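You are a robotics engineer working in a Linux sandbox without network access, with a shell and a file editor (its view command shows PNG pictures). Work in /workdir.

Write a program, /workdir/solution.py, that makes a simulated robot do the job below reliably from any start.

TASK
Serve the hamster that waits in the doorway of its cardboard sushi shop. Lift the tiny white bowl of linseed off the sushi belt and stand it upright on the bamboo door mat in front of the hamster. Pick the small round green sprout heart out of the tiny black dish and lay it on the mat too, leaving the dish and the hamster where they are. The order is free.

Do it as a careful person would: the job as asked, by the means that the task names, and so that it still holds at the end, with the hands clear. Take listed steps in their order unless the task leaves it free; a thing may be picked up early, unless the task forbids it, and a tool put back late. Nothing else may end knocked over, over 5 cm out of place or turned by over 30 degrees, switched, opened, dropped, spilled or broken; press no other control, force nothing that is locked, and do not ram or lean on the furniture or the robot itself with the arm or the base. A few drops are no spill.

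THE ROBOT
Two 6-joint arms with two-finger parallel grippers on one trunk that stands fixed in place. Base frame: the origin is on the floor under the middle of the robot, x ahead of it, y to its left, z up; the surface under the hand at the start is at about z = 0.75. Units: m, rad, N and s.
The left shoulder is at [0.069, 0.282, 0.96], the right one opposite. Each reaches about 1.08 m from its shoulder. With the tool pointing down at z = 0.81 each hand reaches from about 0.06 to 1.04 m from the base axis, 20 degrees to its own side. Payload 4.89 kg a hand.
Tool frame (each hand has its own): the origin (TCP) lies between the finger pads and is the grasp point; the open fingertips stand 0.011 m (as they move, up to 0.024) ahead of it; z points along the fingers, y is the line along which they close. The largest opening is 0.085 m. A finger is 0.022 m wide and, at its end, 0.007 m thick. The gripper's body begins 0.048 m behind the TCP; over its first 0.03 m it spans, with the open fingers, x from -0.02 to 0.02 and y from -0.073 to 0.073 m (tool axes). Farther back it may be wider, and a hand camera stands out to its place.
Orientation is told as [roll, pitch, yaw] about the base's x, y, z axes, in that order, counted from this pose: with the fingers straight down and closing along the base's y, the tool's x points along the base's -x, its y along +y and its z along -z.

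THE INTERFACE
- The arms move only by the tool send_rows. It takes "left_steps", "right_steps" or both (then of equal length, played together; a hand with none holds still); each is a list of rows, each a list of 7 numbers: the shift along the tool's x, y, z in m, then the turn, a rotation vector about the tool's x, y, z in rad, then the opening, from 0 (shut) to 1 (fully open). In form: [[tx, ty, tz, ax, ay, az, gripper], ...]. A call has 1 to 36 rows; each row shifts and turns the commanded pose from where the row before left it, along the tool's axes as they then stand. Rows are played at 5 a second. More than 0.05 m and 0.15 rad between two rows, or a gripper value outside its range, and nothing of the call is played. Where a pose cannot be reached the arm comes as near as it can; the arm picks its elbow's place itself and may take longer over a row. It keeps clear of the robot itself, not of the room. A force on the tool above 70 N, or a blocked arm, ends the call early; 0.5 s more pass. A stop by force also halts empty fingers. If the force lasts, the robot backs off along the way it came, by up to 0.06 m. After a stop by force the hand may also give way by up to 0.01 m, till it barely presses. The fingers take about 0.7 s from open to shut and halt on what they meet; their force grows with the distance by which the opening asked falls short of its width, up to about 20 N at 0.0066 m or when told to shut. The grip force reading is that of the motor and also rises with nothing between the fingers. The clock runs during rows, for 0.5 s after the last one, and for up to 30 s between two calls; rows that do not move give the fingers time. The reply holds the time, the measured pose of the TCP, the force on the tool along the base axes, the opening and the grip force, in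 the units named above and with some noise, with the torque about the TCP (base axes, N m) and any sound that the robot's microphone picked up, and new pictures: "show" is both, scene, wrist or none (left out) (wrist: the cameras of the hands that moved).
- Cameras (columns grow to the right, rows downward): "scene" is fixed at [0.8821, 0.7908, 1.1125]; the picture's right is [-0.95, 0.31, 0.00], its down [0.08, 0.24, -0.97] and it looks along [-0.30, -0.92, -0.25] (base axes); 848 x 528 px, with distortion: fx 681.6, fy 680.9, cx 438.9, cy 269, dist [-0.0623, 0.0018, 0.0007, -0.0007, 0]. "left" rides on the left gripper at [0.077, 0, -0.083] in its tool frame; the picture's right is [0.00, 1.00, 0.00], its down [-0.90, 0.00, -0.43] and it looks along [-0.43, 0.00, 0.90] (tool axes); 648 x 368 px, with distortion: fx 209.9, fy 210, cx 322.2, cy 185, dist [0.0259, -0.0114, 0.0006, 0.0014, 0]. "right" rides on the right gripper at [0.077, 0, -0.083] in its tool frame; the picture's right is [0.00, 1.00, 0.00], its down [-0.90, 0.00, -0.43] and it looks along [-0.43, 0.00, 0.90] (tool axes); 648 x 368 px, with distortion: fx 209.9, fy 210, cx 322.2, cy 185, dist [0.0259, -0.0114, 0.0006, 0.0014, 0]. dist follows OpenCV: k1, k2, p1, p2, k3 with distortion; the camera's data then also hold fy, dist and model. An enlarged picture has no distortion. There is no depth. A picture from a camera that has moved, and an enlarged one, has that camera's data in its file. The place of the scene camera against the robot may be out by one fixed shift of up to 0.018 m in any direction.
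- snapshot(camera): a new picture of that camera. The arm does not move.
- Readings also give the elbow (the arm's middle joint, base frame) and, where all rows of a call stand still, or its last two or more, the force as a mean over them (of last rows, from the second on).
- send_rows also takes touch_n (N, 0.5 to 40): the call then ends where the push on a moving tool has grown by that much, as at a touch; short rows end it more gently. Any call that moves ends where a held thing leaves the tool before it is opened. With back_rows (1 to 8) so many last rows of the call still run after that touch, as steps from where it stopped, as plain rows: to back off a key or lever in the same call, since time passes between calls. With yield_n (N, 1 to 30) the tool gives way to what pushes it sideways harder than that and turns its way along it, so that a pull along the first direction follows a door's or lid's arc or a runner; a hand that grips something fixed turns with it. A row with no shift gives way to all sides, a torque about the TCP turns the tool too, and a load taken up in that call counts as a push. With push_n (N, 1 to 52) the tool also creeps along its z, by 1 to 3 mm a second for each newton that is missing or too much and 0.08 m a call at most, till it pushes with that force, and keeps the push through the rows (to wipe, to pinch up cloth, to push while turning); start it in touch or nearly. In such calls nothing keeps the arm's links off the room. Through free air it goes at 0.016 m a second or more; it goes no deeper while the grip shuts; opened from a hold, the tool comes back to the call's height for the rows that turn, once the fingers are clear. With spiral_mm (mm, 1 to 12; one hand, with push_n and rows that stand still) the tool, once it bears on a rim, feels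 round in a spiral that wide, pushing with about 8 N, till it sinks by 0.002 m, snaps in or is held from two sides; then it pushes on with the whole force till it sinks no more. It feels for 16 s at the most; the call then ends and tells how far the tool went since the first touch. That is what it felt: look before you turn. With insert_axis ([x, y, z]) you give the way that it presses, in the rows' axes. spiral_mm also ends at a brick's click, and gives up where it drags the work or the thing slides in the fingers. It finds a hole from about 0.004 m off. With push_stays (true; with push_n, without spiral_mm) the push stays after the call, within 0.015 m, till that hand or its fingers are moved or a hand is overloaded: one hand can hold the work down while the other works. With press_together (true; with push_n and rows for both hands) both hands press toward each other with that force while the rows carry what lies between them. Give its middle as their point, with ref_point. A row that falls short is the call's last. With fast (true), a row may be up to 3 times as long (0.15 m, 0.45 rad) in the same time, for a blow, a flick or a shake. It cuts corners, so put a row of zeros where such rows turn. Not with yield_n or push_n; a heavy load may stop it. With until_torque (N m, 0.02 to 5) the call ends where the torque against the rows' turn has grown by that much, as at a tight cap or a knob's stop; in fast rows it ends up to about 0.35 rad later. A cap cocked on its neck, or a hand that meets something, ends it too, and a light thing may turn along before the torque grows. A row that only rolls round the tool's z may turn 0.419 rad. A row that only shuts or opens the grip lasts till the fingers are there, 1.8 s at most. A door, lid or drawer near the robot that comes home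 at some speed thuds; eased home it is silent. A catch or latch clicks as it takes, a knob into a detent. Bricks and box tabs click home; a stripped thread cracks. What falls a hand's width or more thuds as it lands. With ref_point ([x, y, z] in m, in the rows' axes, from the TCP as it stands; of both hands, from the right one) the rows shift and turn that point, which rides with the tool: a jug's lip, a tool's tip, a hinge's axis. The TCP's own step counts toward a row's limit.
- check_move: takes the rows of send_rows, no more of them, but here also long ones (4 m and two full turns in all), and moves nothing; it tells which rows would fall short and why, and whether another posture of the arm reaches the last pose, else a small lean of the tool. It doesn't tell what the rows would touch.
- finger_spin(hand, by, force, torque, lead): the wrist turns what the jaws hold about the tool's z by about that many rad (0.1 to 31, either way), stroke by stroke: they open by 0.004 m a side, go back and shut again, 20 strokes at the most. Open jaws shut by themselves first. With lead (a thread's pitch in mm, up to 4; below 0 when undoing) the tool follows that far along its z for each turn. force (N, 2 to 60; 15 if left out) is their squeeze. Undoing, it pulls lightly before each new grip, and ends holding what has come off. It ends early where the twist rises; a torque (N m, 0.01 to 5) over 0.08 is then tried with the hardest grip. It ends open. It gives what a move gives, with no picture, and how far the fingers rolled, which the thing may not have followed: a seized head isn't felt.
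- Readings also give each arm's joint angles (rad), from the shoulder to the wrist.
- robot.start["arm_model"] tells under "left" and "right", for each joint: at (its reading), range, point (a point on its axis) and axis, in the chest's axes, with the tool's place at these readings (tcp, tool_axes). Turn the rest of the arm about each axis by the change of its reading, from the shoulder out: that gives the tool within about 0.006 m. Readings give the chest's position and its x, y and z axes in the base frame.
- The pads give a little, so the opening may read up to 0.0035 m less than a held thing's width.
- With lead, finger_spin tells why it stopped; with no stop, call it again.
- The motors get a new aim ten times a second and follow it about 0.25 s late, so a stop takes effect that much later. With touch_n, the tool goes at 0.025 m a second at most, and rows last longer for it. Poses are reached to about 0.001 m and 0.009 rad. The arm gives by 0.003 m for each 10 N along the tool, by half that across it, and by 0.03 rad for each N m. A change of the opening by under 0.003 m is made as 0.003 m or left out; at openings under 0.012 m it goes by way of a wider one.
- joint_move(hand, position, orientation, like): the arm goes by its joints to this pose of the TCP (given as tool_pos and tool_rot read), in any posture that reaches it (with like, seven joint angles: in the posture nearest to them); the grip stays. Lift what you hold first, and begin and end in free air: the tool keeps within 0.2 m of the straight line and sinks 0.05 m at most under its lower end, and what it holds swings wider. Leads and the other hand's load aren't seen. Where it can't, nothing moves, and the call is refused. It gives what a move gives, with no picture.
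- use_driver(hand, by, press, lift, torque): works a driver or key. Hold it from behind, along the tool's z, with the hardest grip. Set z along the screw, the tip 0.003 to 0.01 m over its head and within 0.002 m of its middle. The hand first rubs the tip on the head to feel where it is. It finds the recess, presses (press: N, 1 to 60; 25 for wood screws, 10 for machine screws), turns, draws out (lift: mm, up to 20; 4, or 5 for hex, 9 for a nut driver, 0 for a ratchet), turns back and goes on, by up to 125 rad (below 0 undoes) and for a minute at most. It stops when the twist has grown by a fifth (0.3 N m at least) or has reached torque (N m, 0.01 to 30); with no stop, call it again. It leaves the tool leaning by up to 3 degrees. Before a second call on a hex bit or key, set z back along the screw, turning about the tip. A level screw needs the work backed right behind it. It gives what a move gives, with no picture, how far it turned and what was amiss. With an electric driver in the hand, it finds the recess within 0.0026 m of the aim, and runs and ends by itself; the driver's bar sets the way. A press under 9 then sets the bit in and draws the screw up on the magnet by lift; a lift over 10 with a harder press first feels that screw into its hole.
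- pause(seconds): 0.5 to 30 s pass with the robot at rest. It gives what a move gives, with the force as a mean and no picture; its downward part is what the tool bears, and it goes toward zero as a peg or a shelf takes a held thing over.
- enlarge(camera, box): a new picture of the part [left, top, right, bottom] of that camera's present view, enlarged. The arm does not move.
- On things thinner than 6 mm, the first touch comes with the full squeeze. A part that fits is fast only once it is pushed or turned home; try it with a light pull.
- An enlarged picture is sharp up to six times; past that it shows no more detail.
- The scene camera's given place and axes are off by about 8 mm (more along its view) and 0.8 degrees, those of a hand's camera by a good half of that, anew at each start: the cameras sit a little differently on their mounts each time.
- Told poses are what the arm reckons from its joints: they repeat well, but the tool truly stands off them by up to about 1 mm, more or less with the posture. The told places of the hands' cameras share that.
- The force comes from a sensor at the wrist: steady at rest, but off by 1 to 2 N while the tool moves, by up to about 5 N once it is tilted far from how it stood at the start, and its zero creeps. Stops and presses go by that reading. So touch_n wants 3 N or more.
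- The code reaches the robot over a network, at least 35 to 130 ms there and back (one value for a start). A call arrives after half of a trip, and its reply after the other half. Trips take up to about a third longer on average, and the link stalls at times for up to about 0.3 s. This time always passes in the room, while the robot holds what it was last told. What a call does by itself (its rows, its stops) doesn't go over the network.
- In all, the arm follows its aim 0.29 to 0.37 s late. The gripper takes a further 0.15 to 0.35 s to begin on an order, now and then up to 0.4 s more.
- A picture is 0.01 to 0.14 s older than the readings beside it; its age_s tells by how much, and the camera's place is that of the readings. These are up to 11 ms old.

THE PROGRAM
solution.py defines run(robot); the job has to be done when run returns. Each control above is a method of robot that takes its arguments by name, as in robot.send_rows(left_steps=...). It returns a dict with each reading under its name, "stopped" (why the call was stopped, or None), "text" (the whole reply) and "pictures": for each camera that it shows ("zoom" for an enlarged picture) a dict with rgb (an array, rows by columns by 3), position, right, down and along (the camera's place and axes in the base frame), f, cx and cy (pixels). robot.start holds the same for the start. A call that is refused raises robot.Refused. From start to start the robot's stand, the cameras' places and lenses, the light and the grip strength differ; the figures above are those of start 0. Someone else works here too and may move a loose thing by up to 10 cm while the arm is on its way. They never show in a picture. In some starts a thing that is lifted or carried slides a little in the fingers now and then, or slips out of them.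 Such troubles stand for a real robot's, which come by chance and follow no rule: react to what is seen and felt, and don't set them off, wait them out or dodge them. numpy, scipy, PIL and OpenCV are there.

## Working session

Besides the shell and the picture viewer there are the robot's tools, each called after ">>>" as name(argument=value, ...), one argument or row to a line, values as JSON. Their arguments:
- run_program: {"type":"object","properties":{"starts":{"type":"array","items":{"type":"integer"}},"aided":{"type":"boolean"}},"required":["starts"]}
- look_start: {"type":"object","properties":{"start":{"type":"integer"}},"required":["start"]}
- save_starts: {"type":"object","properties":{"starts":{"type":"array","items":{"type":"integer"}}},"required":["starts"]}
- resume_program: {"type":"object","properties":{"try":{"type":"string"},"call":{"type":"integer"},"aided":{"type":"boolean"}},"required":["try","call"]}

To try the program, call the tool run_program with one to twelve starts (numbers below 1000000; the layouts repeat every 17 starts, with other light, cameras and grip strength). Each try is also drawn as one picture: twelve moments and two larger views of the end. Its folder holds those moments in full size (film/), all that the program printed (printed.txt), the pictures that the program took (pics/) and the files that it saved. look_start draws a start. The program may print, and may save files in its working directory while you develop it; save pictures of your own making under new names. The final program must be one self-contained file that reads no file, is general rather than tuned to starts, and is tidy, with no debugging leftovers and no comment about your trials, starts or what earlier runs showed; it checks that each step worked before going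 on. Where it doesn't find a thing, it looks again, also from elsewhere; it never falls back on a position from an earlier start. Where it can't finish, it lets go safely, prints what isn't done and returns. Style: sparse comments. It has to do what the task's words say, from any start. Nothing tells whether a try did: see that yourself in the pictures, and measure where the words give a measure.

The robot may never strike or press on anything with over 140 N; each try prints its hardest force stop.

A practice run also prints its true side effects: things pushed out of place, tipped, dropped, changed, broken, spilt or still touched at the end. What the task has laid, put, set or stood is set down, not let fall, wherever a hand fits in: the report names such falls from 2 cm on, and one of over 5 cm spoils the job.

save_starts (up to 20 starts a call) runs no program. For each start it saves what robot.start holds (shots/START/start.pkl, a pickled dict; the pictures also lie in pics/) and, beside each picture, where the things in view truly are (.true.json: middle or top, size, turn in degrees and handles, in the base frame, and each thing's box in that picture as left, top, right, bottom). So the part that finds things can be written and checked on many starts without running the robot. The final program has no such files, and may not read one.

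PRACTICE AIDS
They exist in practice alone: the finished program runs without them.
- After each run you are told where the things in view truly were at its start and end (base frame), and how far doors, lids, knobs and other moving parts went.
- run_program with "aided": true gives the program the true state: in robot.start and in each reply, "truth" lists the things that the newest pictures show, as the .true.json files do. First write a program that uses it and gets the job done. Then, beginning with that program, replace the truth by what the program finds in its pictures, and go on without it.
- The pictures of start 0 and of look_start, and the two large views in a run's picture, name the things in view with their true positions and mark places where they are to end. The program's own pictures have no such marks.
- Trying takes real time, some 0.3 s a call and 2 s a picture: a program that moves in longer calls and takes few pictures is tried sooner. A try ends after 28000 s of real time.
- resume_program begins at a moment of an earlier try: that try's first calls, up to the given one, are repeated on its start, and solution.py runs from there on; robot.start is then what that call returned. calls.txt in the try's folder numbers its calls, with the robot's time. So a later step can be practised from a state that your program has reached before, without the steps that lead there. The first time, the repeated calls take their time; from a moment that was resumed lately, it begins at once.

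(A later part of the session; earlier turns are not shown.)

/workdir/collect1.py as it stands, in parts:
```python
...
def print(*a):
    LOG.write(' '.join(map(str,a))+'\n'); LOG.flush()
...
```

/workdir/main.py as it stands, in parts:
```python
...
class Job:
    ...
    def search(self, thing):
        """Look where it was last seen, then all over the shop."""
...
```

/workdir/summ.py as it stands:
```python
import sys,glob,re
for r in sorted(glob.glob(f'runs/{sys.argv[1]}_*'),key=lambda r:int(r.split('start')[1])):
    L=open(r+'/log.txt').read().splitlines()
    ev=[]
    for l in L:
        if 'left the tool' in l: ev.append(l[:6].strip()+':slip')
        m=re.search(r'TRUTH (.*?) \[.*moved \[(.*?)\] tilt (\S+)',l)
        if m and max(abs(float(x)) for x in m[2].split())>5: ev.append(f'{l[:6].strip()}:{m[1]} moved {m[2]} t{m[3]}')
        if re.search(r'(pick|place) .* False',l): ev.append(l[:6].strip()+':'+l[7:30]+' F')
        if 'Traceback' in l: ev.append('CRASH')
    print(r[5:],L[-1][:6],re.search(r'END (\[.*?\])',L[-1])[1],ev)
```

```bash
cd /workdir; cat > summ2.py <<'E'
import sys,glob,re
for r in sorted(glob.glob(f'runs/{sys.argv[1]}_*'),key=lambda r:int(r.split('start')[1])):
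    T=open(r+'/log.txt').read(); f=lambda p:[re.sub(r'\s+',' ',x).strip() for x in re.findall(p,T)]
    print(r[9:],'belt',f(r'feel_belt (\w+ )\[')+f(r'feel_belt.* (\S+) *\] cpu'),'off',f(r'pick the sprout heart True offset \[(.*?)\]'),'place',f(r'place the sprout heart True .*err \[(.*?)\]'),'slips',T.count('left the tool'),'dish',re.search(r"'black mini dish': \(array\(\[(.*?)\]",T.splitlines()[-1])[1])
E
python summ.py 029; python summ2.py 029
```

```text
029_start4  164.8 [(True, 1), (True, 1)] []
029_start37  167.5 [(True, 1), (True, 1)] []
029_start40  174.5 [(True, 1), (True, 1)] []
start4 belt ['True', '806.1'] off ['3.5 0.2 -4.6'] place ['-1.5 2.1 1.7'] slips 0 dish 808.,  60., 804.
start37 belt ['True', '806.'] off ['3.6 -0.1 -4.5'] place ['-1.5 0.3 0.9'] slips 0 dish 808.,  10., 804.
start40 belt ['True', '805.1'] off ['4.2 0.1 -4.7'] place ['-3. 0.7 0.'] slips 0 dish 809.,  10., 804.
```

>>> run_program(
  starts=[49,50,51,52,53,54,55,56,57,58,59,60],
  aided=true,
)

```text
start 49: the program ran to its end; ended at 188 s after 215 calls; force stops 0; side effects: none; picture: runs/030_start49/film.png
truly, at the start (base frame, m): mini bowl middle [0.789, 0.338, 0.813], turned -90.0 degrees; bamboo door mat top [0.97, 0.034, 0.758], turned -90.0 degrees; sprout heart middle [0.858, 0.059, 0.809], turned -90.0 degrees; direction lever middle [0.654, -0.19, 0.814], turned to -24.0 degrees (shut -24.0, open 24.0); speed dial middle [0.662, -0.137, 0.802], turned to 0.0 degrees (shut -120.0, open 120.0); dried chicken shred middle [0.747, 0.266, 0.809], turned -42.0 degrees; chequered mini plate middle [0.747, 0.266, 0.808], turned -70.0 degrees; belt switch middle [0.662, -0.082, 0.798], turned to -11.0 degrees (shut -11.0, open 11.0); lantern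 switch middle [0.662, -0.23, 0.798], turned to -11.0 degrees (shut -11.0, open 11.0); lap reset button middle [0.714, -0.216, 0.814], slid to -0.0 (shut 0.0, open 0.002); mini teapot ornament middle [0.794, 0.256, 0.818], turned -112.0 degrees; carrot cube middle [0.662, 0.44, 0.765], turned -109.0 degrees; broccoli floret middle [0.687, 0.445, 0.766], turned -98.0 degrees; carrot cube middle [0.634, 0.447, 0.765], turned -93.0 degrees; mini cask ornament middle [0.795, 0.226, 0.815], turned -102.0 degrees; mini sushi roll middle [0.662, 0.469, 0.765], turned -114.0 degrees
truly, at the end (base frame, m): mini bowl middle [0.97, 0.057, 0.765], turned -96.0 degrees; bamboo door mat top [0.97, 0.034, 0.758], turned -90.0 degrees; sprout heart middle [0.97, 0.006, 0.764], turned -118.0 degrees; red mini plate middle [0.846, 0.105, 0.808], turned -84.0 degrees; black mini dish middle [0.859, 0.06, 0.804], turned -90.0 degrees; mini gourd ornament middle [0.795, 0.14, 0.819], turned -90.0 degrees; mini pagoda ornament middle [0.794, 0.169, 0.82], turned -95.0 degrees; cardboard mini stool middle [0.912, 0.148, 0.773], turned -65.0 degrees; mini bonsai ornament middle [0.798, 0.197, 0.818], turned -96.0 degrees; bamboo blind middle [1.012, 0.039, 0.845], turned to -0.0 degrees (shut 0.0, open 185.0); red mini plate middle [0.747, 0.121, 0.808], turned -82.0 degrees; mini cask ornament middle [0.795, 0.226, 0.815], turned -102.0 degrees; white mini plate middle [0.748, 0.185, 0.808], turned -90.0 degrees; mini teapot ornament middle [0.794, 0.256, 0.818], turned -112.0 degrees; bamboo door mat middle [0.986, 0.034, 0.757], turned -90.0 degrees; hamster figure middle [1.034, 0.049, 0.779], turned -90.0 degrees
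truly, parts that move: direction lever turns from -24 (shut) to 24 (open) degrees: -24 at the start, -24 to -24 on the way, -24 at the end; speed dial turns from -120 (shut) to 120 (open) degrees: 0 at the start, 0 to 0 on the way, 0 at the end; belt switch turns from -11 (shut) to 11 (open) degrees: -11 at the start, -11 to -11 on the way, -11 at the end; lantern switch turns from -11 (shut) to 11 (open) degrees: -11 at the start, -11 to -11 on the way, -11 at the end; lap reset button slides from 0 (shut) to 2 (open) mm: -0 at the start, -0 to -0 on the way, -0 at the end; bamboo blind turns from 0 (shut) to 185 (open) degrees: -0 at the start, -0 to -0 on the way, -0 at the end
Done: the bowl of linseed is on the mat.
Done: the sprout heart is on the mat.

start 50: the program ran to its end; ended at 169 s after 213 calls; force stops 0; side effects: none; picture: runs/030_start50/film.png
truly, at the start (base frame, m): mini bowl middle [0.789, 0.338, 0.813], turned -90.0 degrees; bamboo door mat top [0.97, 0.034, 0.758], turned -90.0 degrees; sprout heart middle [0.858, 0.059, 0.809], turned -90.0 degrees; speed dial middle [0.662, -0.137, 0.802], turned to 0.0 degrees (shut -120.0, open 120.0); direction lever middle [0.654, -0.19, 0.814], turned to -24.0 degrees (shut -24.0, open 24.0); belt switch middle [0.662, -0.082, 0.798], turned to -11.0 degrees (shut -11.0, open 11.0); lantern switch middle [0.662, -0.23, 0.798], turned to -11.0 degrees (shut -11.0, open 11.0); carrot cube middle [0.634, 0.447, 0.765], turned -93.0 degrees; lap reset button middle [0.714, -0.216, 0.814], slid to -0.0 (shut 0.0, open 0.002); carrot cube middle [0.662, 0.44, 0.765], turned -109.0 degrees; dried chicken shred middle [0.747, 0.266, 0.809], turned -42.0 degrees; chequered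 mini plate middle [0.747, 0.266, 0.808], turned -70.0 degrees; broccoli floret middle [0.687, 0.445, 0.766], turned -98.0 degrees; mini sushi roll middle [0.633, 0.482, 0.765], turned -69.0 degrees; mini sushi roll middle [0.662, 0.469, 0.765], turned -114.0 degrees; cardboard mini stool middle [0.686, 0.254, 0.77], turned -88.0 degrees
truly, at the end (base frame, m): mini bowl middle [0.971, 0.058, 0.765], turned -96.0 degrees; bamboo door mat top [0.97, 0.034, 0.758], turned -90.0 degrees; sprout heart middle [0.969, 0.007, 0.764], turned -124.0 degrees; red mini plate middle [0.846, 0.105, 0.808], turned -84.0 degrees; black mini dish middle [0.858, 0.06, 0.804], turned -90.0 degrees; mini gourd ornament middle [0.795, 0.14, 0.819], turned -90.0 degrees; mini pagoda ornament middle [0.794, 0.169, 0.82], turned -95.0 degrees; cress sprig middle [0.856, 0.213, 0.807], turned -25.0 degrees; cardboard mini stool middle [0.912, 0.148, 0.773], turned -65.0 degrees; mini bonsai ornament middle [0.798, 0.197, 0.818], turned -96.0 degrees; bamboo blind middle [1.012, 0.039, 0.845], turned to -0.0 degrees (shut 0.0, open 185.0); red mini plate middle [0.747, 0.121, 0.808], turned -82.0 degrees; mini cask ornament middle [0.795, 0.226, 0.815], turned -102.0 degrees; white mini plate middle [0.748, 0.185, 0.808], turned -90.0 degrees; mini teapot ornament middle [0.794, 0.256, 0.818], turned -112.0 degrees; bamboo door mat middle [0.986, 0.034, 0.757], turned -90.0 degrees
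truly, parts that move: speed dial turns from -120 (shut) to 120 (open) degrees: 0 at the start, 0 to 0 on the way, 0 at the end; direction lever turns from -24 (shut) to 24 (open) degrees: -24 at the start, -24 to -24 on the way, -24 at the end; belt switch turns from -11 (shut) to 11 (open) degrees: -11 at the start, -11 to -11 on the way, -11 at the end; lantern switch turns from -11 (shut) to 11 (open) degrees: -11 at the start, -11 to -11 on the way, -11 at the end; lap reset button slides from 0 (shut) to 2 (open) mm: -0 at the start, -0 to -0 on the way, -0 at the end; bamboo blind turns from 0 (shut) to 185 (open) degrees: -0 at the start, -0 to -0 on the way, -0 at the end
Done: the bowl of linseed is on the mat.
Done: the sprout heart is on the mat.

start 51: the program ran to its end; ended at 170 s after 190 calls; force stops 0; side effects: none; picture: runs/030_start51/film.png
truly, at the start (base frame, m): mini bowl middle [0.739, 0.288, 0.813], turned -90.0 degrees; bamboo door mat top [0.92, -0.016, 0.758], turned -90.0 degrees; sprout heart middle [0.808, 0.009, 0.809], turned -90.0 degrees; dried chicken shred middle [0.697, 0.216, 0.809], turned -42.0 degrees; chequered mini plate middle [0.697, 0.216, 0.808], turned -70.0 degrees; carrot cube middle [0.612, 0.39, 0.765], turned -109.0 degrees; carrot cube middle [0.584, 0.397, 0.765], turned -93.0 degrees; mini teapot ornament middle [0.744, 0.206, 0.818], turned -112.0 degrees; cardboard mini stool middle [0.636, 0.204, 0.77], turned -88.0 degrees; broccoli floret middle [0.637, 0.395, 0.766], turned -98.0 degrees; belt switch middle [0.612, -0.132, 0.798], turned to -11.0 degrees (shut -11.0, open 11.0); speed dial middle [0.612, -0.187, 0.802], turned to 0.0 degrees (shut -120.0, open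 120.0); mini sushi roll middle [0.612, 0.419, 0.765], turned -114.0 degrees; mini cask ornament middle [0.745, 0.176, 0.815], turned -102.0 degrees; mini sushi roll middle [0.582, 0.432, 0.765], turned -69.0 degrees; direction lever middle [0.604, -0.24, 0.814], turned to -24.0 degrees (shut -24.0, open 24.0)
truly, at the end (base frame, m): mini bowl middle [0.922, 0.011, 0.765], turned -80.0 degrees; bamboo door mat top [0.92, -0.016, 0.758], turned -90.0 degrees; sprout heart middle [0.918, -0.038, 0.764], turned -121.0 degrees; bamboo blind middle [0.962, -0.011, 0.845], turned to -0.0 degrees (shut 0.0, open 185.0); black mini dish middle [0.808, 0.01, 0.804], turned -90.0 degrees; red mini plate middle [0.796, 0.055, 0.808], turned -84.0 degrees; cardboard mini stool middle [0.862, 0.098, 0.773], turned -65.0 degrees; hamster figure middle [0.984, -0.001, 0.779], turned -90.0 degrees; bamboo door mat middle [0.936, -0.016, 0.757], turned -90.0 degrees; mini gourd ornament middle [0.745, 0.09, 0.819], turned -90.0 degrees; cress sprig middle [0.806, 0.163, 0.807], turned -25.0 degrees; mini pagoda ornament middle [0.744, 0.119, 0.82], turned -95.0 degrees; mini bonsai ornament middle [0.748, 0.147, 0.818], turned -96.0 degrees; red mini plate middle [0.697, 0.071, 0.808], turned -82.0 degrees; mini cask ornament middle [0.745, 0.176, 0.815], turned -102.0 degrees; sand bath tin middle [1.068, 0.055, 0.773], turned -90.0 degrees
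truly, parts that move: belt switch turns from -11 (shut) to 11 (open) degrees: -11 at the start, -11 to -11 on the way, -11 at the end; speed dial turns from -120 (shut) to 120 (open) degrees: 0 at the start, 0 to 0 on the way, 0 at the end; direction lever turns from -24 (shut) to 24 (open) degrees: -24 at the start, -24 to -24 on the way, -24 at the end; bamboo blind turns from 0 (shut) to 185 (open) degrees: -0 at the start, -0 to -0 on the way, -0 at the end
Done: the bowl of linseed is on the mat.
Done: the sprout heart is on the mat.

start 52: the program ran to its end; ended at 176 s after 182 calls; force stops 0; side effects: none; picture: runs/030_start52/film.png
truly, at the start (base frame, m): mini bowl middle [0.739, 0.338, 0.813], turned -90.0 degrees; bamboo door mat top [0.92, 0.034, 0.758], turned -90.0 degrees; sprout heart middle [0.808, 0.059, 0.809], turned -90.0 degrees; speed dial middle [0.612, -0.137, 0.802], turned to 0.0 degrees (shut -120.0, open 120.0); direction lever middle [0.604, -0.19, 0.814], turned to -24.0 degrees (shut -24.0, open 24.0); belt switch middle [0.612, -0.082, 0.798], turned to -11.0 degrees (shut -11.0, open 11.0); lap reset button middle [0.664, -0.216, 0.814], slid to -0.0 (shut 0.0, open 0.002); lantern switch middle [0.612, -0.23, 0.798], turned to -11.0 degrees (shut -11.0, open 11.0); dusting brush middle [0.78, -0.148, 0.831], turned -91.0 degrees; brush pot middle [0.78, -0.13, 0.793], turned -90.0 degrees; carrot cube middle [0.584, 0.447, 0.765], turned -93.0 degrees; red mini plate middle [0.697, 0.121, 0.808], turned -82.0 degrees; carrot cube middle [0.612, 0.44, 0.765], turned -109.0 degrees; mini sushi roll middle [0.583, 0.482, 0.765], turned -69.0 degrees; mini sushi roll middle [0.612, 0.469,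 0.765], turned -114.0 degrees; broccoli floret middle [0.637, 0.445, 0.766], turned -98.0 degrees
truly, at the end (base frame, m): mini bowl middle [0.921, 0.059, 0.765], turned -81.0 degrees; bamboo door mat top [0.92, 0.034, 0.758], turned -90.0 degrees; sprout heart middle [0.921, 0.009, 0.764], turned -122.0 degrees; bamboo blind middle [0.962, 0.039, 0.845], turned to -0.0 degrees (shut 0.0, open 185.0); black mini dish middle [0.808, 0.06, 0.804], turned -90.0 degrees; red mini plate middle [0.796, 0.105, 0.808], turned -84.0 degrees; cardboard mini stool middle [0.862, 0.148, 0.773], turned -65.0 degrees; hamster figure middle [0.984, 0.049, 0.779], turned -90.0 degrees; bamboo door mat middle [0.936, 0.034, 0.757], turned -90.0 degrees; mini gourd ornament middle [0.745, 0.14, 0.819], turned -90.0 degrees; mini pagoda ornament middle [0.744, 0.169, 0.82], turned -95.0 degrees; mini bonsai ornament middle [0.748, 0.197, 0.818], turned -96.0 degrees; red mini plate middle [0.697, 0.121, 0.808], turned -82.0 degrees; mini cask ornament middle [0.745, 0.226, 0.815], turned -102.0 degrees; sand bath tin middle [1.068, 0.105, 0.773], turned -90.0 degrees; white mini plate middle [0.698, 0.185, 0.808], turned -90.0 degrees
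truly, parts that move: speed dial turns from -120 (shut) to 120 (open) degrees: 0 at the start, 0 to 0 on the way, 0 at the end; direction lever turns from -24 (shut) to 24 (open) degrees: -24 at the start, -24 to -24 on the way, -24 at the end; belt switch turns from -11 (shut) to 11 (open) degrees: -11 at the start, -11 to -11 on the way, -11 at the end; lap reset button slides from 0 (shut) to 2 (open) mm: -0 at the start, -0 to -0 on the way, -0 at the end; lantern switch turns from -11 (shut) to 11 (open) degrees: -11 at the start, -11 to -11 on the way, -11 at the end; bamboo blind turns from 0 (shut) to 185 (open) degrees: -0 at the start, -0 to -0 on the way, -0 at the end
Done: the bowl of linseed is on the mat.
Done: the sprout heart is on the mat.

start 53: the program ran to its end; ended at 169 s after 210 calls; force stops 0; side effects: none; picture: runs/030_start53/film.png
truly, at the start (base frame, m): mini bowl middle [0.789, 0.338, 0.813], turned -90.0 degrees; bamboo door mat top [0.97, 0.034, 0.758], turned -90.0 degrees; sprout heart middle [0.858, 0.059, 0.809], turned -90.0 degrees; direction lever middle [0.654, -0.19, 0.814], turned to -24.0 degrees (shut -24.0, open 24.0); speed dial middle [0.662, -0.137, 0.802], turned to 0.0 degrees (shut -120.0, open 120.0); lap reset button middle [0.714, -0.216, 0.814], slid to -0.0 (shut 0.0, open 0.002); lantern switch middle [0.662, -0.23, 0.798], turned to -11.0 degrees (shut -11.0, open 11.0); belt switch middle [0.662, -0.082, 0.798], turned to -11.0 degrees (shut -11.0, open 11.0); dried chicken shred middle [0.747, 0.266, 0.809], turned -42.0 degrees; chequered mini plate middle [0.747, 0.266, 0.808], turned -70.0 degrees; cardboard mini stool middle [0.686, 0.254, 0.77], turned -88.0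 degrees; carrot cube middle [0.634, 0.447, 0.765], turned -93.0 degrees; white mini plate middle [0.748, 0.185, 0.808], turned -90.0 degrees; carrot cube middle [0.662, 0.44, 0.765], turned -109.0 degrees; dusting brush middle [0.83, -0.148, 0.831], turned -91.0 degrees; white mini saucer middle [0.706, 0.225, 0.757], turned -90.0 degrees
truly, at the end (base frame, m): mini bowl middle [0.971, 0.057, 0.765], turned -97.0 degrees; bamboo door mat top [0.97, 0.034, 0.758], turned -90.0 degrees; sprout heart middle [0.97, 0.009, 0.764], turned -121.0 degrees; red mini plate middle [0.846, 0.105, 0.808], turned -84.0 degrees; black mini dish middle [0.858, 0.06, 0.804], turned -90.0 degrees; mini gourd ornament middle [0.795, 0.14, 0.819], turned -90.0 degrees; mini pagoda ornament middle [0.794, 0.169, 0.82], turned -95.0 degrees; cress sprig middle [0.856, 0.213, 0.807], turned -25.0 degrees; cardboard mini stool middle [0.912, 0.148, 0.773], turned -65.0 degrees; mini bonsai ornament middle [0.798, 0.197, 0.818], turned -96.0 degrees; bamboo blind middle [1.012, 0.039, 0.845], turned to -0.0 degrees (shut 0.0, open 185.0); red mini plate middle [0.747, 0.121, 0.808], turned -82.0 degrees; mini cask ornament middle [0.795, 0.226, 0.815], turned -102.0 degrees; white mini plate middle [0.748, 0.185, 0.808], turned -90.0 degrees; mini teapot ornament middle [0.794, 0.256, 0.818], turned -112.0 degrees; bamboo door mat middle [0.985, 0.034, 0.757], turned -90.0 degrees
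truly, parts that move: direction lever turns from -24 (shut) to 24 (open) degrees: -24 at the start, -24 to -24 on the way, -24 at the end; speed dial turns from -120 (shut) to 120 (open) degrees: 0 at the start, 0 to 0 on the way, 0 at the end; lap reset button slides from 0 (shut) to 2 (open) mm: -0 at the start, -0 to -0 on the way, -0 at the end; lantern switch turns from -11 (shut) to 11 (open) degrees: -11 at the start, -11 to -11 on the way, -11 at the end; belt switch turns from -11 (shut) to 11 (open) degrees: -11 at the start, -11 to -11 on the way, -11 at the end; bamboo blind turns from 0 (shut) to 185 (open) degrees: -0 at the start, -0 to -0 on the way, -0 at the end
Done: the bowl of linseed is on the mat.
Done: the sprout heart is on the mat.

start 54: the program ran to its end; ended at 168 s after 193 calls; force stops 0; side effects: none; picture: runs/030_start54/film.png
truly, at the start (base frame, m): mini bowl middle [0.739, 0.288, 0.813], turned -90.0 degrees; bamboo door mat top [0.92, -0.016, 0.758], turned -90.0 degrees; sprout heart middle [0.808, 0.009, 0.809], turned -90.0 degrees; belt switch middle [0.612, -0.132, 0.798], turned to -11.0 degrees (shut -11.0, open 11.0); speed dial middle [0.612, -0.187, 0.802], turned to 0.0 degrees (shut -120.0, open 120.0); direction lever middle [0.604, -0.24, 0.814], turned to -24.0 degrees (shut -24.0, open 24.0); lap reset button middle [0.664, -0.266, 0.814], slid to -0.0 (shut 0.0, open 0.002); lantern switch middle [0.612, -0.28, 0.798], turned to -11.0 degrees (shut -11.0, open 11.0); dusting brush middle [0.78, -0.198, 0.831], turned -91.0 degrees; carrot cube middle [0.584, 0.397, 0.765], turned -93.0 degrees; red mini plate middle [0.697, 0.071, 0.808], turned -82.0 degrees; carrot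 cube middle [0.612, 0.39, 0.765], turned -109.0 degrees; mini sushi roll middle [0.582, 0.432, 0.765], turned -69.0 degrees; dried chicken shred middle [0.697, 0.216, 0.809], turned -42.0 degrees; chequered mini plate middle [0.697, 0.216, 0.808], turned -70.0 degrees; mini sushi roll middle [0.612, 0.419, 0.765], turned -114.0 degrees
truly, at the end (base frame, m): mini bowl middle [0.923, 0.009, 0.765], turned -97.0 degrees; bamboo door mat top [0.92, -0.016, 0.758], turned -90.0 degrees; sprout heart middle [0.918, -0.038, 0.764], turned -132.0 degrees; bamboo blind middle [0.962, -0.011, 0.845], turned to -0.0 degrees (shut 0.0, open 185.0); black mini dish middle [0.808, 0.01, 0.804], turned -90.0 degrees; red mini plate middle [0.796, 0.055, 0.808], turned -84.0 degrees; cardboard mini stool middle [0.862, 0.098, 0.773], turned -65.0 degrees; hamster figure middle [0.984, -0.001, 0.779], turned -90.0 degrees; bamboo door mat middle [0.936, -0.016, 0.757], turned -90.0 degrees; mini gourd ornament middle [0.745, 0.09, 0.819], turned -90.0 degrees; mini pagoda ornament middle [0.744, 0.119, 0.82], turned -95.0 degrees; mini bonsai ornament middle [0.748, 0.147, 0.818], turned -96.0 degrees; red mini plate middle [0.697, 0.071, 0.808], turned -82.0 degrees; mini cask ornament middle [0.745, 0.176, 0.815], turned -102.0 degrees; sand bath tin middle [1.068, 0.055, 0.773], turned -90.0 degrees; white mini plate middle [0.698, 0.135, 0.808], turned -90.0 degrees
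truly, parts that move: belt switch turns from -11 (shut) to 11 (open) degrees: -11 at the start, -11 to -11 on the way, -11 at the end; speed dial turns from -120 (shut) to 120 (open) degrees: 0 at the start, 0 to 0 on the way, 0 at the end; direction lever turns from -24 (shut) to 24 (open) degrees: -24 at the start, -24 to -24 on the way, -24 at the end; lap reset button slides from 0 (shut) to 2 (open) mm: -0 at the start, -0 to -0 on the way, -0 at the end; lantern switch turns from -11 (shut) to 11 (open) degrees: -11 at the start, -11 to -11 on the way, -11 at the end; bamboo blind turns from 0 (shut) to 185 (open) degrees: -0 at the start, -0 to -0 on the way, -0 at the end
Done: the bowl of linseed is on the mat.
Done: the sprout heart is on the mat.

start 55: the program ran to its end; ended at 176 s after 181 calls; force stops 0; side effects: none; picture: runs/030_start55/film.png
truly, at the start (base frame, m): mini bowl middle [0.739, 0.338, 0.813], turned -90.0 degrees; bamboo door mat top [0.92, 0.034, 0.758], turned -90.0 degrees; sprout heart middle [0.808, 0.059, 0.809], turned -90.0 degrees; lap reset button middle [0.664, -0.216, 0.814], slid to -0.0 (shut 0.0, open 0.002); direction lever middle [0.604, -0.19, 0.814], turned to -24.0 degrees (shut -24.0, open 24.0); speed dial middle [0.612, -0.137, 0.802], turned to 0.0 degrees (shut -120.0, open 120.0); lantern switch middle [0.612, -0.23, 0.798], turned to -11.0 degrees (shut -11.0, open 11.0); dusting brush middle [0.78, -0.148, 0.831], turned -91.0 degrees; belt switch middle [0.612, -0.082, 0.798], turned to -11.0 degrees (shut -11.0, open 11.0); dried chicken shred middle [0.697, 0.266, 0.809], turned -42.0 degrees; chequered mini plate middle [0.697, 0.266, 0.808], turned -70.0 degrees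; cardboard mini stool middle [0.636, 0.254, 0.77], turned -88.0 degrees; carrot cube middle [0.584, 0.447, 0.765], turned -93.0 degrees; carrot cube middle [0.612, 0.44, 0.765], turned -109.0 degrees; brush pot middle [0.78, -0.13, 0.793], turned -90.0 degrees; broccoli floret middle [0.637, 0.445, 0.766], turned -98.0 degrees
truly, at the end (base frame, m): mini bowl middle [0.921, 0.057, 0.765], turned -97.0 degrees; bamboo door mat top [0.92, 0.034, 0.758], turned -90.0 degrees; sprout heart middle [0.92, 0.008, 0.764], turned -120.0 degrees; bamboo blind middle [0.962, 0.039, 0.845], turned to -0.0 degrees (shut 0.0, open 185.0); red mini plate middle [0.796, 0.105, 0.808], turned -84.0 degrees; black mini dish middle [0.808, 0.06, 0.804], turned -90.0 degrees; cardboard mini stool middle [0.862, 0.148, 0.773], turned -65.0 degrees; mini gourd ornament middle [0.745, 0.14, 0.819], turned -90.0 degrees; mini pagoda ornament middle [0.744, 0.169, 0.82], turned -95.0 degrees; hamster figure middle [0.984, 0.049, 0.779], turned -90.0 degrees; mini bonsai ornament middle [0.748, 0.197, 0.818], turned -96.0 degrees; bamboo door mat middle [0.936, 0.034, 0.757], turned -90.0 degrees; mini cask ornament middle [0.745, 0.226, 0.815], turned -102.0 degrees; red mini plate middle [0.697, 0.121, 0.808], turned -82.0 degrees; mini teapot ornament middle [0.744, 0.256, 0.818], turned -112.0 degrees; white mini plate middle [0.698, 0.185, 0.808], turned -90.0 degrees
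truly, parts that move: lap reset button slides from 0 (shut) to 2 (open) mm: -0 at the start, -0 to -0 on the way, -0 at the end; direction lever turns from -24 (shut) to 24 (open) degrees: -24 at the start, -24 to -24 on the way, -24 at the end; speed dial turns from -120 (shut) to 120 (open) degrees: 0 at the start, 0 to 0 on the way, 0 at the end; lantern switch turns from -11 (shut) to 11 (open) degrees: -11 at the start, -11 to -11 on the way, -11 at the end; belt switch turns from -11 (shut) to 11 (open) degrees: -11 at the start, -11 to -11 on the way, -11 at the end; bamboo blind turns from 0 (shut) to 185 (open) degrees: -0 at the start, -0 to -0 on the way, -0 at the end
Done: the bowl of linseed is on the mat.
Done: the sprout heart is on the mat.

start 56: the program ran to its end; ended at 165 s after 216 calls; force stops 0; side effects: none; picture: runs/030_start56/film.png
truly, at the start (base frame, m): mini bowl middle [0.789, 0.338, 0.813], turned -90.0 degrees; bamboo door mat top [0.97, 0.034, 0.758], turned -90.0 degrees; sprout heart middle [0.858, 0.059, 0.809], turned -90.0 degrees; direction lever middle [0.654, -0.19, 0.814], turned to -24.0 degrees (shut -24.0, open 24.0); speed dial middle [0.662, -0.137, 0.802], turned to 0.0 degrees (shut -120.0, open 120.0); lantern switch middle [0.662, -0.23, 0.798], turned to -11.0 degrees (shut -11.0, open 11.0); belt switch middle [0.662, -0.082, 0.798], turned to -11.0 degrees (shut -11.0, open 11.0); lap reset button middle [0.714, -0.216, 0.814], slid to -0.0 (shut 0.0, open 0.002); cardboard mini stool middle [0.686, 0.254, 0.77], turned -88.0 degrees; dried chicken shred middle [0.747, 0.266, 0.809], turned -42.0 degrees; carrot cube middle [0.634, 0.447, 0.765], turned -93.0 degrees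; chequered mini plate middle [0.747, 0.266, 0.808], turned -70.0 degrees; carrot cube middle [0.662, 0.44, 0.765], turned -109.0 degrees; mini sushi roll middle [0.633, 0.482, 0.765], turned -69.0 degrees; dusting brush middle [0.83, -0.148, 0.831], turned -91.0 degrees; water dish middle [0.65, -0.32, 0.765], turned -90.0 degrees
truly, at the end (base frame, m): mini bowl middle [0.972, 0.061, 0.765], turned -97.0 degrees; bamboo door mat top [0.97, 0.034, 0.758], turned -90.0 degrees; sprout heart middle [0.969, 0.011, 0.764], turned -122.0 degrees; red mini plate middle [0.846, 0.105, 0.808], turned -84.0 degrees; black mini dish middle [0.858, 0.06, 0.804], turned -90.0 degrees; mini gourd ornament middle [0.795, 0.14, 0.819], turned -90.0 degrees; mini pagoda ornament middle [0.794, 0.169, 0.82], turned -95.0 degrees; cardboard mini stool middle [0.912, 0.148, 0.773], turned -65.0 degrees; mini bonsai ornament middle [0.798, 0.197, 0.818], turned -96.0 degrees; bamboo blind middle [1.012, 0.039, 0.845], turned to -0.0 degrees (shut 0.0, open 185.0); red mini plate middle [0.747, 0.121, 0.808], turned -82.0 degrees; mini cask ornament middle [0.795, 0.226, 0.815], turned -102.0 degrees; white mini plate middle [0.748, 0.185, 0.808], turned -90.0 degrees; mini teapot ornament middle [0.794, 0.256, 0.818], turned -112.0 degrees; bamboo door mat middle [0.986, 0.034, 0.757], turned -90.0 degrees; hamster figure middle [1.034, 0.049, 0.779], turned -90.0 degrees
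truly, parts that move: direction lever turns from -24 (shut) to 24 (open) degrees: -24 at the start, -24 to -24 on the way, -24 at the end; speed dial turns from -120 (shut) to 120 (open) degrees: 0 at the start, 0 to 0 on the way, 0 at the end; lantern switch turns from -11 (shut) to 11 (open) degrees: -11 at the start, -11 to -11 on the way, -11 at the end; belt switch turns from -11 (shut) to 11 (open) degrees: -11 at the start, -11 to -11 on the way, -11 at the end; lap reset button slides from 0 (shut) to 2 (open) mm: -0 at the start, -0 to -0 on the way, -0 at the end; bamboo blind turns from 0 (shut) to 185 (open) degrees: -0 at the start, -0 to -0 on the way, -0 at the end
Done: the bowl of linseed is on the mat.
Done: the sprout heart is on the mat.

start 57: the program ran to its end; ended at 167 s after 188 calls; force stops 0; side effects: none; picture: runs/030_start57/film.png
truly, at the start (base frame, m): mini bowl middle [0.739, 0.288, 0.813], turned -90.0 degrees; bamboo door mat top [0.92, -0.016, 0.758], turned -90.0 degrees; sprout heart middle [0.808, 0.009, 0.809], turned -90.0 degrees; direction lever middle [0.604, -0.24, 0.814], turned to -24.0 degrees (shut -24.0, open 24.0); speed dial middle [0.612, -0.187, 0.802], turned to 0.0 degrees (shut -120.0, open 120.0); belt switch middle [0.612, -0.132, 0.798], turned to -11.0 degrees (shut -11.0, open 11.0); lantern switch middle [0.612, -0.28, 0.798], turned to -11.0 degrees (shut -11.0, open 11.0); lap reset button middle [0.664, -0.266, 0.814], slid to -0.0 (shut 0.0, open 0.002); dried chicken shred middle [0.697, 0.216, 0.809], turned -42.0 degrees; chequered mini plate middle [0.697, 0.216, 0.808], turned -70.0 degrees; carrot cube middle [0.612, 0.39, 0.765], turned -109.0 degrees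; broccoli floret middle [0.637, 0.395, 0.766], turned -98.0 degrees; carrot cube middle [0.584, 0.397, 0.765], turned -93.0 degrees; mini sushi roll middle [0.612, 0.419, 0.765], turned -114.0 degrees; mini teapot ornament middle [0.744, 0.206, 0.818], turned -112.0 degrees; mini sushi roll middle [0.582, 0.432, 0.765], turned -69.0 degrees
truly, at the end (base frame, m): mini bowl middle [0.923, 0.01, 0.765], turned -97.0 degrees; bamboo door mat top [0.92, -0.016, 0.758], turned -90.0 degrees; sprout heart middle [0.92, -0.038, 0.764], turned -120.0 degrees; bamboo blind middle [0.962, -0.011, 0.845], turned to -0.0 degrees (shut 0.0, open 185.0); black mini dish middle [0.808, 0.01, 0.804], turned -90.0 degrees; red mini plate middle [0.796, 0.055, 0.808], turned -84.0 degrees; cardboard mini stool middle [0.862, 0.098, 0.773], turned -65.0 degrees; hamster figure middle [0.984, -0.001, 0.779], turned -90.0 degrees; bamboo door mat middle [0.936, -0.016, 0.757], turned -90.0 degrees; mini gourd ornament middle [0.745, 0.09, 0.819], turned -90.0 degrees; mini pagoda ornament middle [0.744, 0.119, 0.82], turned -95.0 degrees; mini bonsai ornament middle [0.748, 0.147, 0.818], turned -96.0 degrees; red mini plate middle [0.697, 0.071, 0.808], turned -82.0 degrees; mini cask ornament middle [0.745, 0.176, 0.815], turned -102.0 degrees; sand bath tin middle [1.068, 0.055, 0.773], turned -90.0 degrees; white mini plate middle [0.698, 0.135, 0.808], turned -90.0 degrees
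truly, parts that move: direction lever turns from -24 (shut) to 24 (open) degrees: -24 at the start, -24 to -24 on the way, -24 at the end; speed dial turns from -120 (shut) to 120 (open) degrees: 0 at the start, 0 to 0 on the way, 0 at the end; belt switch turns from -11 (shut) to 11 (open) degrees: -11 at the start, -11 to -11 on the way, -11 at the end; lantern switch turns from -11 (shut) to 11 (open) degrees: -11 at the start, -11 to -11 on the way, -11 at the end; lap reset button slides from 0 (shut) to 2 (open) mm: -0 at the start, -0 to -0 on the way, -0 at the end; bamboo blind turns from 0 (shut) to 185 (open) degrees: -0 at the start, -0 to -0 on the way, -0 at the end
Done: the bowl of linseed is on the mat.
Done: the sprout heart is on the mat.

start 58: the program ran to its end; ended at 160 s after 182 calls; force stops 0; side effects: none; picture: runs/030_start58/film.png
truly, at the start (base frame, m): mini bowl middle [0.739, 0.338, 0.813], turned -90.0 degrees; bamboo door mat top [0.92, 0.034, 0.758], turned -90.0 degrees; sprout heart middle [0.808, 0.059, 0.809], turned -90.0 degrees; direction lever middle [0.604, -0.19, 0.814], turned to -24.0 degrees (shut -24.0, open 24.0); speed dial middle [0.612, -0.137, 0.802], turned to 0.0 degrees (shut -120.0, open 120.0); belt switch middle [0.612, -0.082, 0.798], turned to -11.0 degrees (shut -11.0, open 11.0); lantern switch middle [0.612, -0.23, 0.798], turned to -11.0 degrees (shut -11.0, open 11.0); lap reset button middle [0.664, -0.216, 0.814], slid to -0.0 (shut 0.0, open 0.002); carrot cube middle [0.584, 0.447, 0.765], turned -93.0 degrees; mini sushi roll middle [0.583, 0.482, 0.765], turned -69.0 degrees; carrot cube middle [0.612, 0.44, 0.765], turned -109.0 degrees; mini sushi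 roll middle [0.612, 0.469, 0.765], turned -114.0 degrees; broccoli floret middle [0.637, 0.445, 0.766], turned -98.0 degrees; egg mini sushi middle [0.583, 0.514, 0.765], turned -105.0 degrees; egg mini sushi middle [0.613, 0.501, 0.765], turned -96.0 degrees; cucumber slice middle [0.638, 0.48, 0.762], turned -111.0 degrees
truly, at the end (base frame, m): mini bowl middle [0.921, 0.057, 0.765], turned -85.0 degrees; bamboo door mat top [0.92, 0.033, 0.758], turned -90.0 degrees; sprout heart middle [0.92, 0.008, 0.764], turned -122.0 degrees; bamboo blind middle [0.962, 0.039, 0.845], turned to -0.0 degrees (shut 0.0, open 185.0); black mini dish middle [0.808, 0.06, 0.804], turned -90.0 degrees; red mini plate middle [0.796, 0.105, 0.808], turned -84.0 degrees; cardboard mini stool middle [0.862, 0.148, 0.773], turned -65.0 degrees; hamster figure middle [0.984, 0.048, 0.779], turned -90.0 degrees; bamboo door mat middle [0.935, 0.033, 0.757], turned -90.0 degrees; mini gourd ornament middle [0.745, 0.14, 0.819], turned -90.0 degrees; mini pagoda ornament middle [0.744, 0.169, 0.82], turned -95.0 degrees; mini bonsai ornament middle [0.748, 0.197, 0.818], turned -96.0 degrees; red mini plate middle [0.697, 0.121, 0.808], turned -82.0 degrees; mini cask ornament middle [0.745, 0.226, 0.815], turned -102.0 degrees; sand bath tin middle [1.068, 0.105, 0.773], turned -90.0 degrees; white mini plate middle [0.698, 0.185, 0.808], turned -90.0 degrees
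truly, parts that move: direction lever turns from -24 (shut) to 24 (open) degrees: -24 at the start, -24 to -24 on the way, -24 at the end; speed dial turns from -120 (shut) to 120 (open) degrees: 0 at the start, 0 to 0 on the way, 0 at the end; belt switch turns from -11 (shut) to 11 (open) degrees: -11 at the start, -11 to -11 on the way, -11 at the end; lantern switch turns from -11 (shut) to 11 (open) degrees: -11 at the start, -11 to -11 on the way, -11 at the end; lap reset button slides from 0 (shut) to 2 (open) mm: -0 at the start, -0 to -0 on the way, -0 at the end; bamboo blind turns from 0 (shut) to 185 (open) degrees: -0 at the start, -0 to -0 on the way, -0 at the end
Done: the bowl of linseed is on the mat.
Done: the sprout heart is on the mat.

start 59: the program ran to its end; ended at 163 s after 213 calls; force stops 0; side effects: none; picture: runs/030_start59/film.png
truly, at the start (base frame, m): mini bowl middle [0.789, 0.338, 0.813], turned -90.0 degrees; bamboo door mat top [0.97, 0.034, 0.758], turned -90.0 degrees; sprout heart middle [0.858, 0.059, 0.809], turned -90.0 degrees; direction lever middle [0.654, -0.19, 0.814], turned to -24.0 degrees (shut -24.0, open 24.0); speed dial middle [0.662, -0.137, 0.802], turned to 0.0 degrees (shut -120.0, open 120.0); lantern switch middle [0.662, -0.23, 0.798], turned to -11.0 degrees (shut -11.0, open 11.0); belt switch middle [0.662, -0.082, 0.798], turned to -11.0 degrees (shut -11.0, open 11.0); lap reset button middle [0.714, -0.216, 0.814], slid to -0.0 (shut 0.0, open 0.002); broccoli floret middle [0.687, 0.445, 0.766], turned -98.0 degrees; carrot cube middle [0.662, 0.44, 0.765], turned -109.0 degrees; mini sushi roll middle [0.662, 0.469, 0.765], turned -114.0 degrees; carrot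 cube middle [0.634, 0.447, 0.765], turned -93.0 degrees; dried chicken shred middle [0.747, 0.266, 0.809], turned -42.0 degrees; chequered mini plate middle [0.747, 0.266, 0.808], turned -70.0 degrees; mini sushi roll middle [0.633, 0.482, 0.765], turned -69.0 degrees; cucumber slice middle [0.688, 0.48, 0.762], turned -111.0 degrees
truly, at the end (base frame, m): mini bowl middle [0.971, 0.059, 0.765], turned -97.0 degrees; bamboo door mat top [0.97, 0.034, 0.758], turned -90.0 degrees; sprout heart middle [0.968, 0.009, 0.764], turned -120.0 degrees; red mini plate middle [0.846, 0.105, 0.808], turned -84.0 degrees; black mini dish middle [0.858, 0.06, 0.804], turned -90.0 degrees; mini gourd ornament middle [0.795, 0.14, 0.819], turned -90.0 degrees; mini pagoda ornament middle [0.794, 0.169, 0.82], turned -95.0 degrees; cardboard mini stool middle [0.912, 0.148, 0.773], turned -65.0 degrees; mini bonsai ornament middle [0.798, 0.197, 0.818], turned -96.0 degrees; bamboo blind middle [1.012, 0.039, 0.845], turned to -0.0 degrees (shut 0.0, open 185.0); red mini plate middle [0.747, 0.121, 0.808], turned -82.0 degrees; mini cask ornament middle [0.795, 0.226, 0.815], turned -102.0 degrees; white mini plate middle [0.748, 0.185, 0.808], turned -90.0 degrees; mini teapot ornament middle [0.794, 0.256, 0.818], turned -112.0 degrees; bamboo door mat middle [0.986, 0.034, 0.757], turned -90.0 degrees; hamster figure middle [1.034, 0.049, 0.779], turned -90.0 degrees
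truly, parts that move: direction lever turns from -24 (shut) to 24 (open) degrees: -24 at the start, -24 to -24 on the way, -24 at the end; speed dial turns from -120 (shut) to 120 (open) degrees: 0 at the start, 0 to 0 on the way, 0 at the end; lantern switch turns from -11 (shut) to 11 (open) degrees: -11 at the start, -11 to -11 on the way, -11 at the end; belt switch turns from -11 (shut) to 11 (open) degrees: -11 at the start, -11 to -11 on the way, -11 at the end; lap reset button slides from 0 (shut) to 2 (open) mm: -0 at the start, -0 to -0 on the way, -0 at the end; bamboo blind turns from 0 (shut) to 185 (open) degrees: -0 at the start, -0 to -0 on the way, -0 at the end
Done: the bowl of linseed is on the mat.
Done: the sprout heart is on the mat.

start 60: the program ran to its end; ended at 163 s after 188 calls; force stops 0; side effects: none; picture: runs/030_start60/film.png
truly, at the start (base frame, m): mini bowl middle [0.739, 0.288, 0.813], turned -90.0 degrees; bamboo door mat top [0.92, -0.016, 0.758], turned -90.0 degrees; sprout heart middle [0.808, 0.009, 0.809], turned -90.0 degrees; lap reset button middle [0.664, -0.266, 0.814], slid to -0.0 (shut 0.0, open 0.002); direction lever middle [0.604, -0.24, 0.814], turned to -24.0 degrees (shut -24.0, open 24.0); lantern switch middle [0.612, -0.28, 0.798], turned to -11.0 degrees (shut -11.0, open 11.0); speed dial middle [0.612, -0.187, 0.802], turned to 0.0 degrees (shut -120.0, open 120.0); belt switch middle [0.612, -0.132, 0.798], turned to -11.0 degrees (shut -11.0, open 11.0); dusting brush middle [0.78, -0.198, 0.831], turned -91.0 degrees; water dish middle [0.6, -0.37, 0.765], turned -90.0 degrees; brush pot middle [0.78, -0.18, 0.793], turned -90.0 degrees; lid middle [0.73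, -0.51, 0.96], turned -90.0 degrees; dried chicken shred middle [0.697, 0.216, 0.809], turned -42.0 degrees; chequered mini plate middle [0.697, 0.216, 0.808], turned -70.0 degrees; carrot cube middle [0.584, 0.397, 0.765], turned -93.0 degrees; carrot cube middle [0.612, 0.39, 0.765], turned -109.0 degrees
truly, at the end (base frame, m): mini bowl middle [0.921, 0.009, 0.765], turned -97.0 degrees; bamboo door mat top [0.921, -0.016, 0.758], turned -90.0 degrees; sprout heart middle [0.92, -0.036, 0.764], turned -128.0 degrees; bamboo blind middle [0.962, -0.011, 0.845], turned to -0.0 degrees (shut 0.0, open 185.0); black mini dish middle [0.808, 0.01, 0.804], turned -90.0 degrees; red mini plate middle [0.796, 0.055, 0.808], turned -84.0 degrees; cardboard mini stool middle [0.862, 0.098, 0.773], turned -65.0 degrees; hamster figure middle [0.984, -0.001, 0.779], turned -90.0 degrees; bamboo door mat middle [0.936, -0.016, 0.757], turned -90.0 degrees; mini gourd ornament middle [0.745, 0.09, 0.819], turned -90.0 degrees; cress sprig middle [0.806, 0.163, 0.807], turned -25.0 degrees; mini pagoda ornament middle [0.744, 0.119, 0.82], turned -95.0 degrees; mini bonsai ornament middle [0.748, 0.147, 0.818], turned -96.0 degrees; red mini plate middle [0.697, 0.071, 0.808], turned -82.0 degrees; mini cask ornament middle [0.745, 0.176, 0.815], turned -102.0 degrees; sand bath tin middle [1.068, 0.055, 0.773], turned -90.0 degrees
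truly, parts that move: lap reset button slides from 0 (shut) to 2 (open) mm: -0 at the start, -0 to -0 on the way, -0 at the end; direction lever turns from -24 (shut) to 24 (open) degrees: -24 at the start, -24 to -24 on the way, -24 at the end; lantern switch turns from -11 (shut) to 11 (open) degrees: -11 at the start, -11 to -11 on the way, -11 at the end; speed dial turns from -120 (shut) to 120 (open) degrees: 0 at the start, 0 to 0 on the way, 0 at the end; belt switch turns from -11 (shut) to 11 (open) degrees: -11 at the start, -11 to -11 on the way, -11 at the end; bamboo blind turns from 0 (shut) to 185 (open) degrees: -0 at the start, -0 to -0 on the way, -0 at the end
Done: the bowl of linseed is on the mat.
Done: the sprout heart is on the mat.
```

```bash
cd /workdir && awk 'length>120' main.py | wc -l && wc -l main.py && python summ.py 030; python summ2.py 030
```

```text
0
962 main.py
030_start49  187.9 [(True, 1), (True, 1)] []
030_start50  168.4 [(True, 1), (True, 1)] []
030_start51  169.6 [(True, 1), (True, 1)] []
030_start52  176.2 [(True, 1), (True, 1)] []
030_start53  169.3 [(True, 1), (True, 1)] []
030_start54  167.6 [(True, 1), (True, 1)] []
030_start55  176.3 [(True, 1), (True, 1)] []
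030_start56  164.6 [(True, 1), (True, 1)] []
030_start57  166.9 [(True, 1), (True, 1)] []
030_start58  160.1 [(True, 1), (True, 1)] []
030_start59  163.1 [(True, 1), (True, 1)] []
030_start60  162.9 [(True, 1), (True, 1)] []
start49 belt ['True', '805.6'] off ['4. 0.1 -4.6'] place ['-3.1 3.4 0.5'] slips 0 dish 859.,  60., 804.
start50 belt ['True', '805.6'] off ['4.7 0.4 -5.'] place ['-2.8 3.7 0.1'] slips 0 dish 858.,  60., 804.
start51 belt ['True', '805.8'] off ['4.1 -0.2 -4.5'] place ['-1.9 -0.2 0.2'] slips 0 dish 808.,  10., 804.
start52 belt ['True', '806.2'] off ['3.2 -0.4 -4.8'] place ['-3.5 0.5 1.4'] slips 0 dish 808.,  60., 804.
start53 belt ['True', '805.9'] off ['3.4 -0.5 -4.7'] place ['-3.3 0.9 0.8'] slips 0 dish 858.,  60., 804.
start54 belt ['True', '805.9'] off ['3.9 0.5 -5.'] place ['-1.6 3.6 1.'] slips 0 dish 808.,  10., 804.
start55 belt ['True', '805.6'] off ['3.9 -0.5 -4.6'] place ['-2.2 1.4 0.6'] slips 0 dish 808.,  60., 804.
start56 belt ['True', '805.8'] off ['3.9 0.4 -5.2'] place ['-2.1 0.7 0.8'] slips 0 dish 858.,  60., 804.
start57 belt ['True', '805.9'] off ['3.9 -0.2 -5.2'] place ['-2.3 2.5 1.'] slips 0 dish 808.,  10., 804.
start58 belt ['True', '805.8'] off ['4.2 0.3 -4.6'] place ['-1. 2.2 0.8'] slips 0 dish 808.,  60., 804.
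start59 belt ['True', '805.7'] off ['3.8 -0.2 -5.1'] place ['-2.8 1.5 1.7'] slips 0 dish 858.,  60., 804.
start60 belt ['True', '806.1'] off ['4. -0.4 -4.4'] place ['-1.7 0.6 0.9'] slips 0 dish 808.,  10., 804.
```

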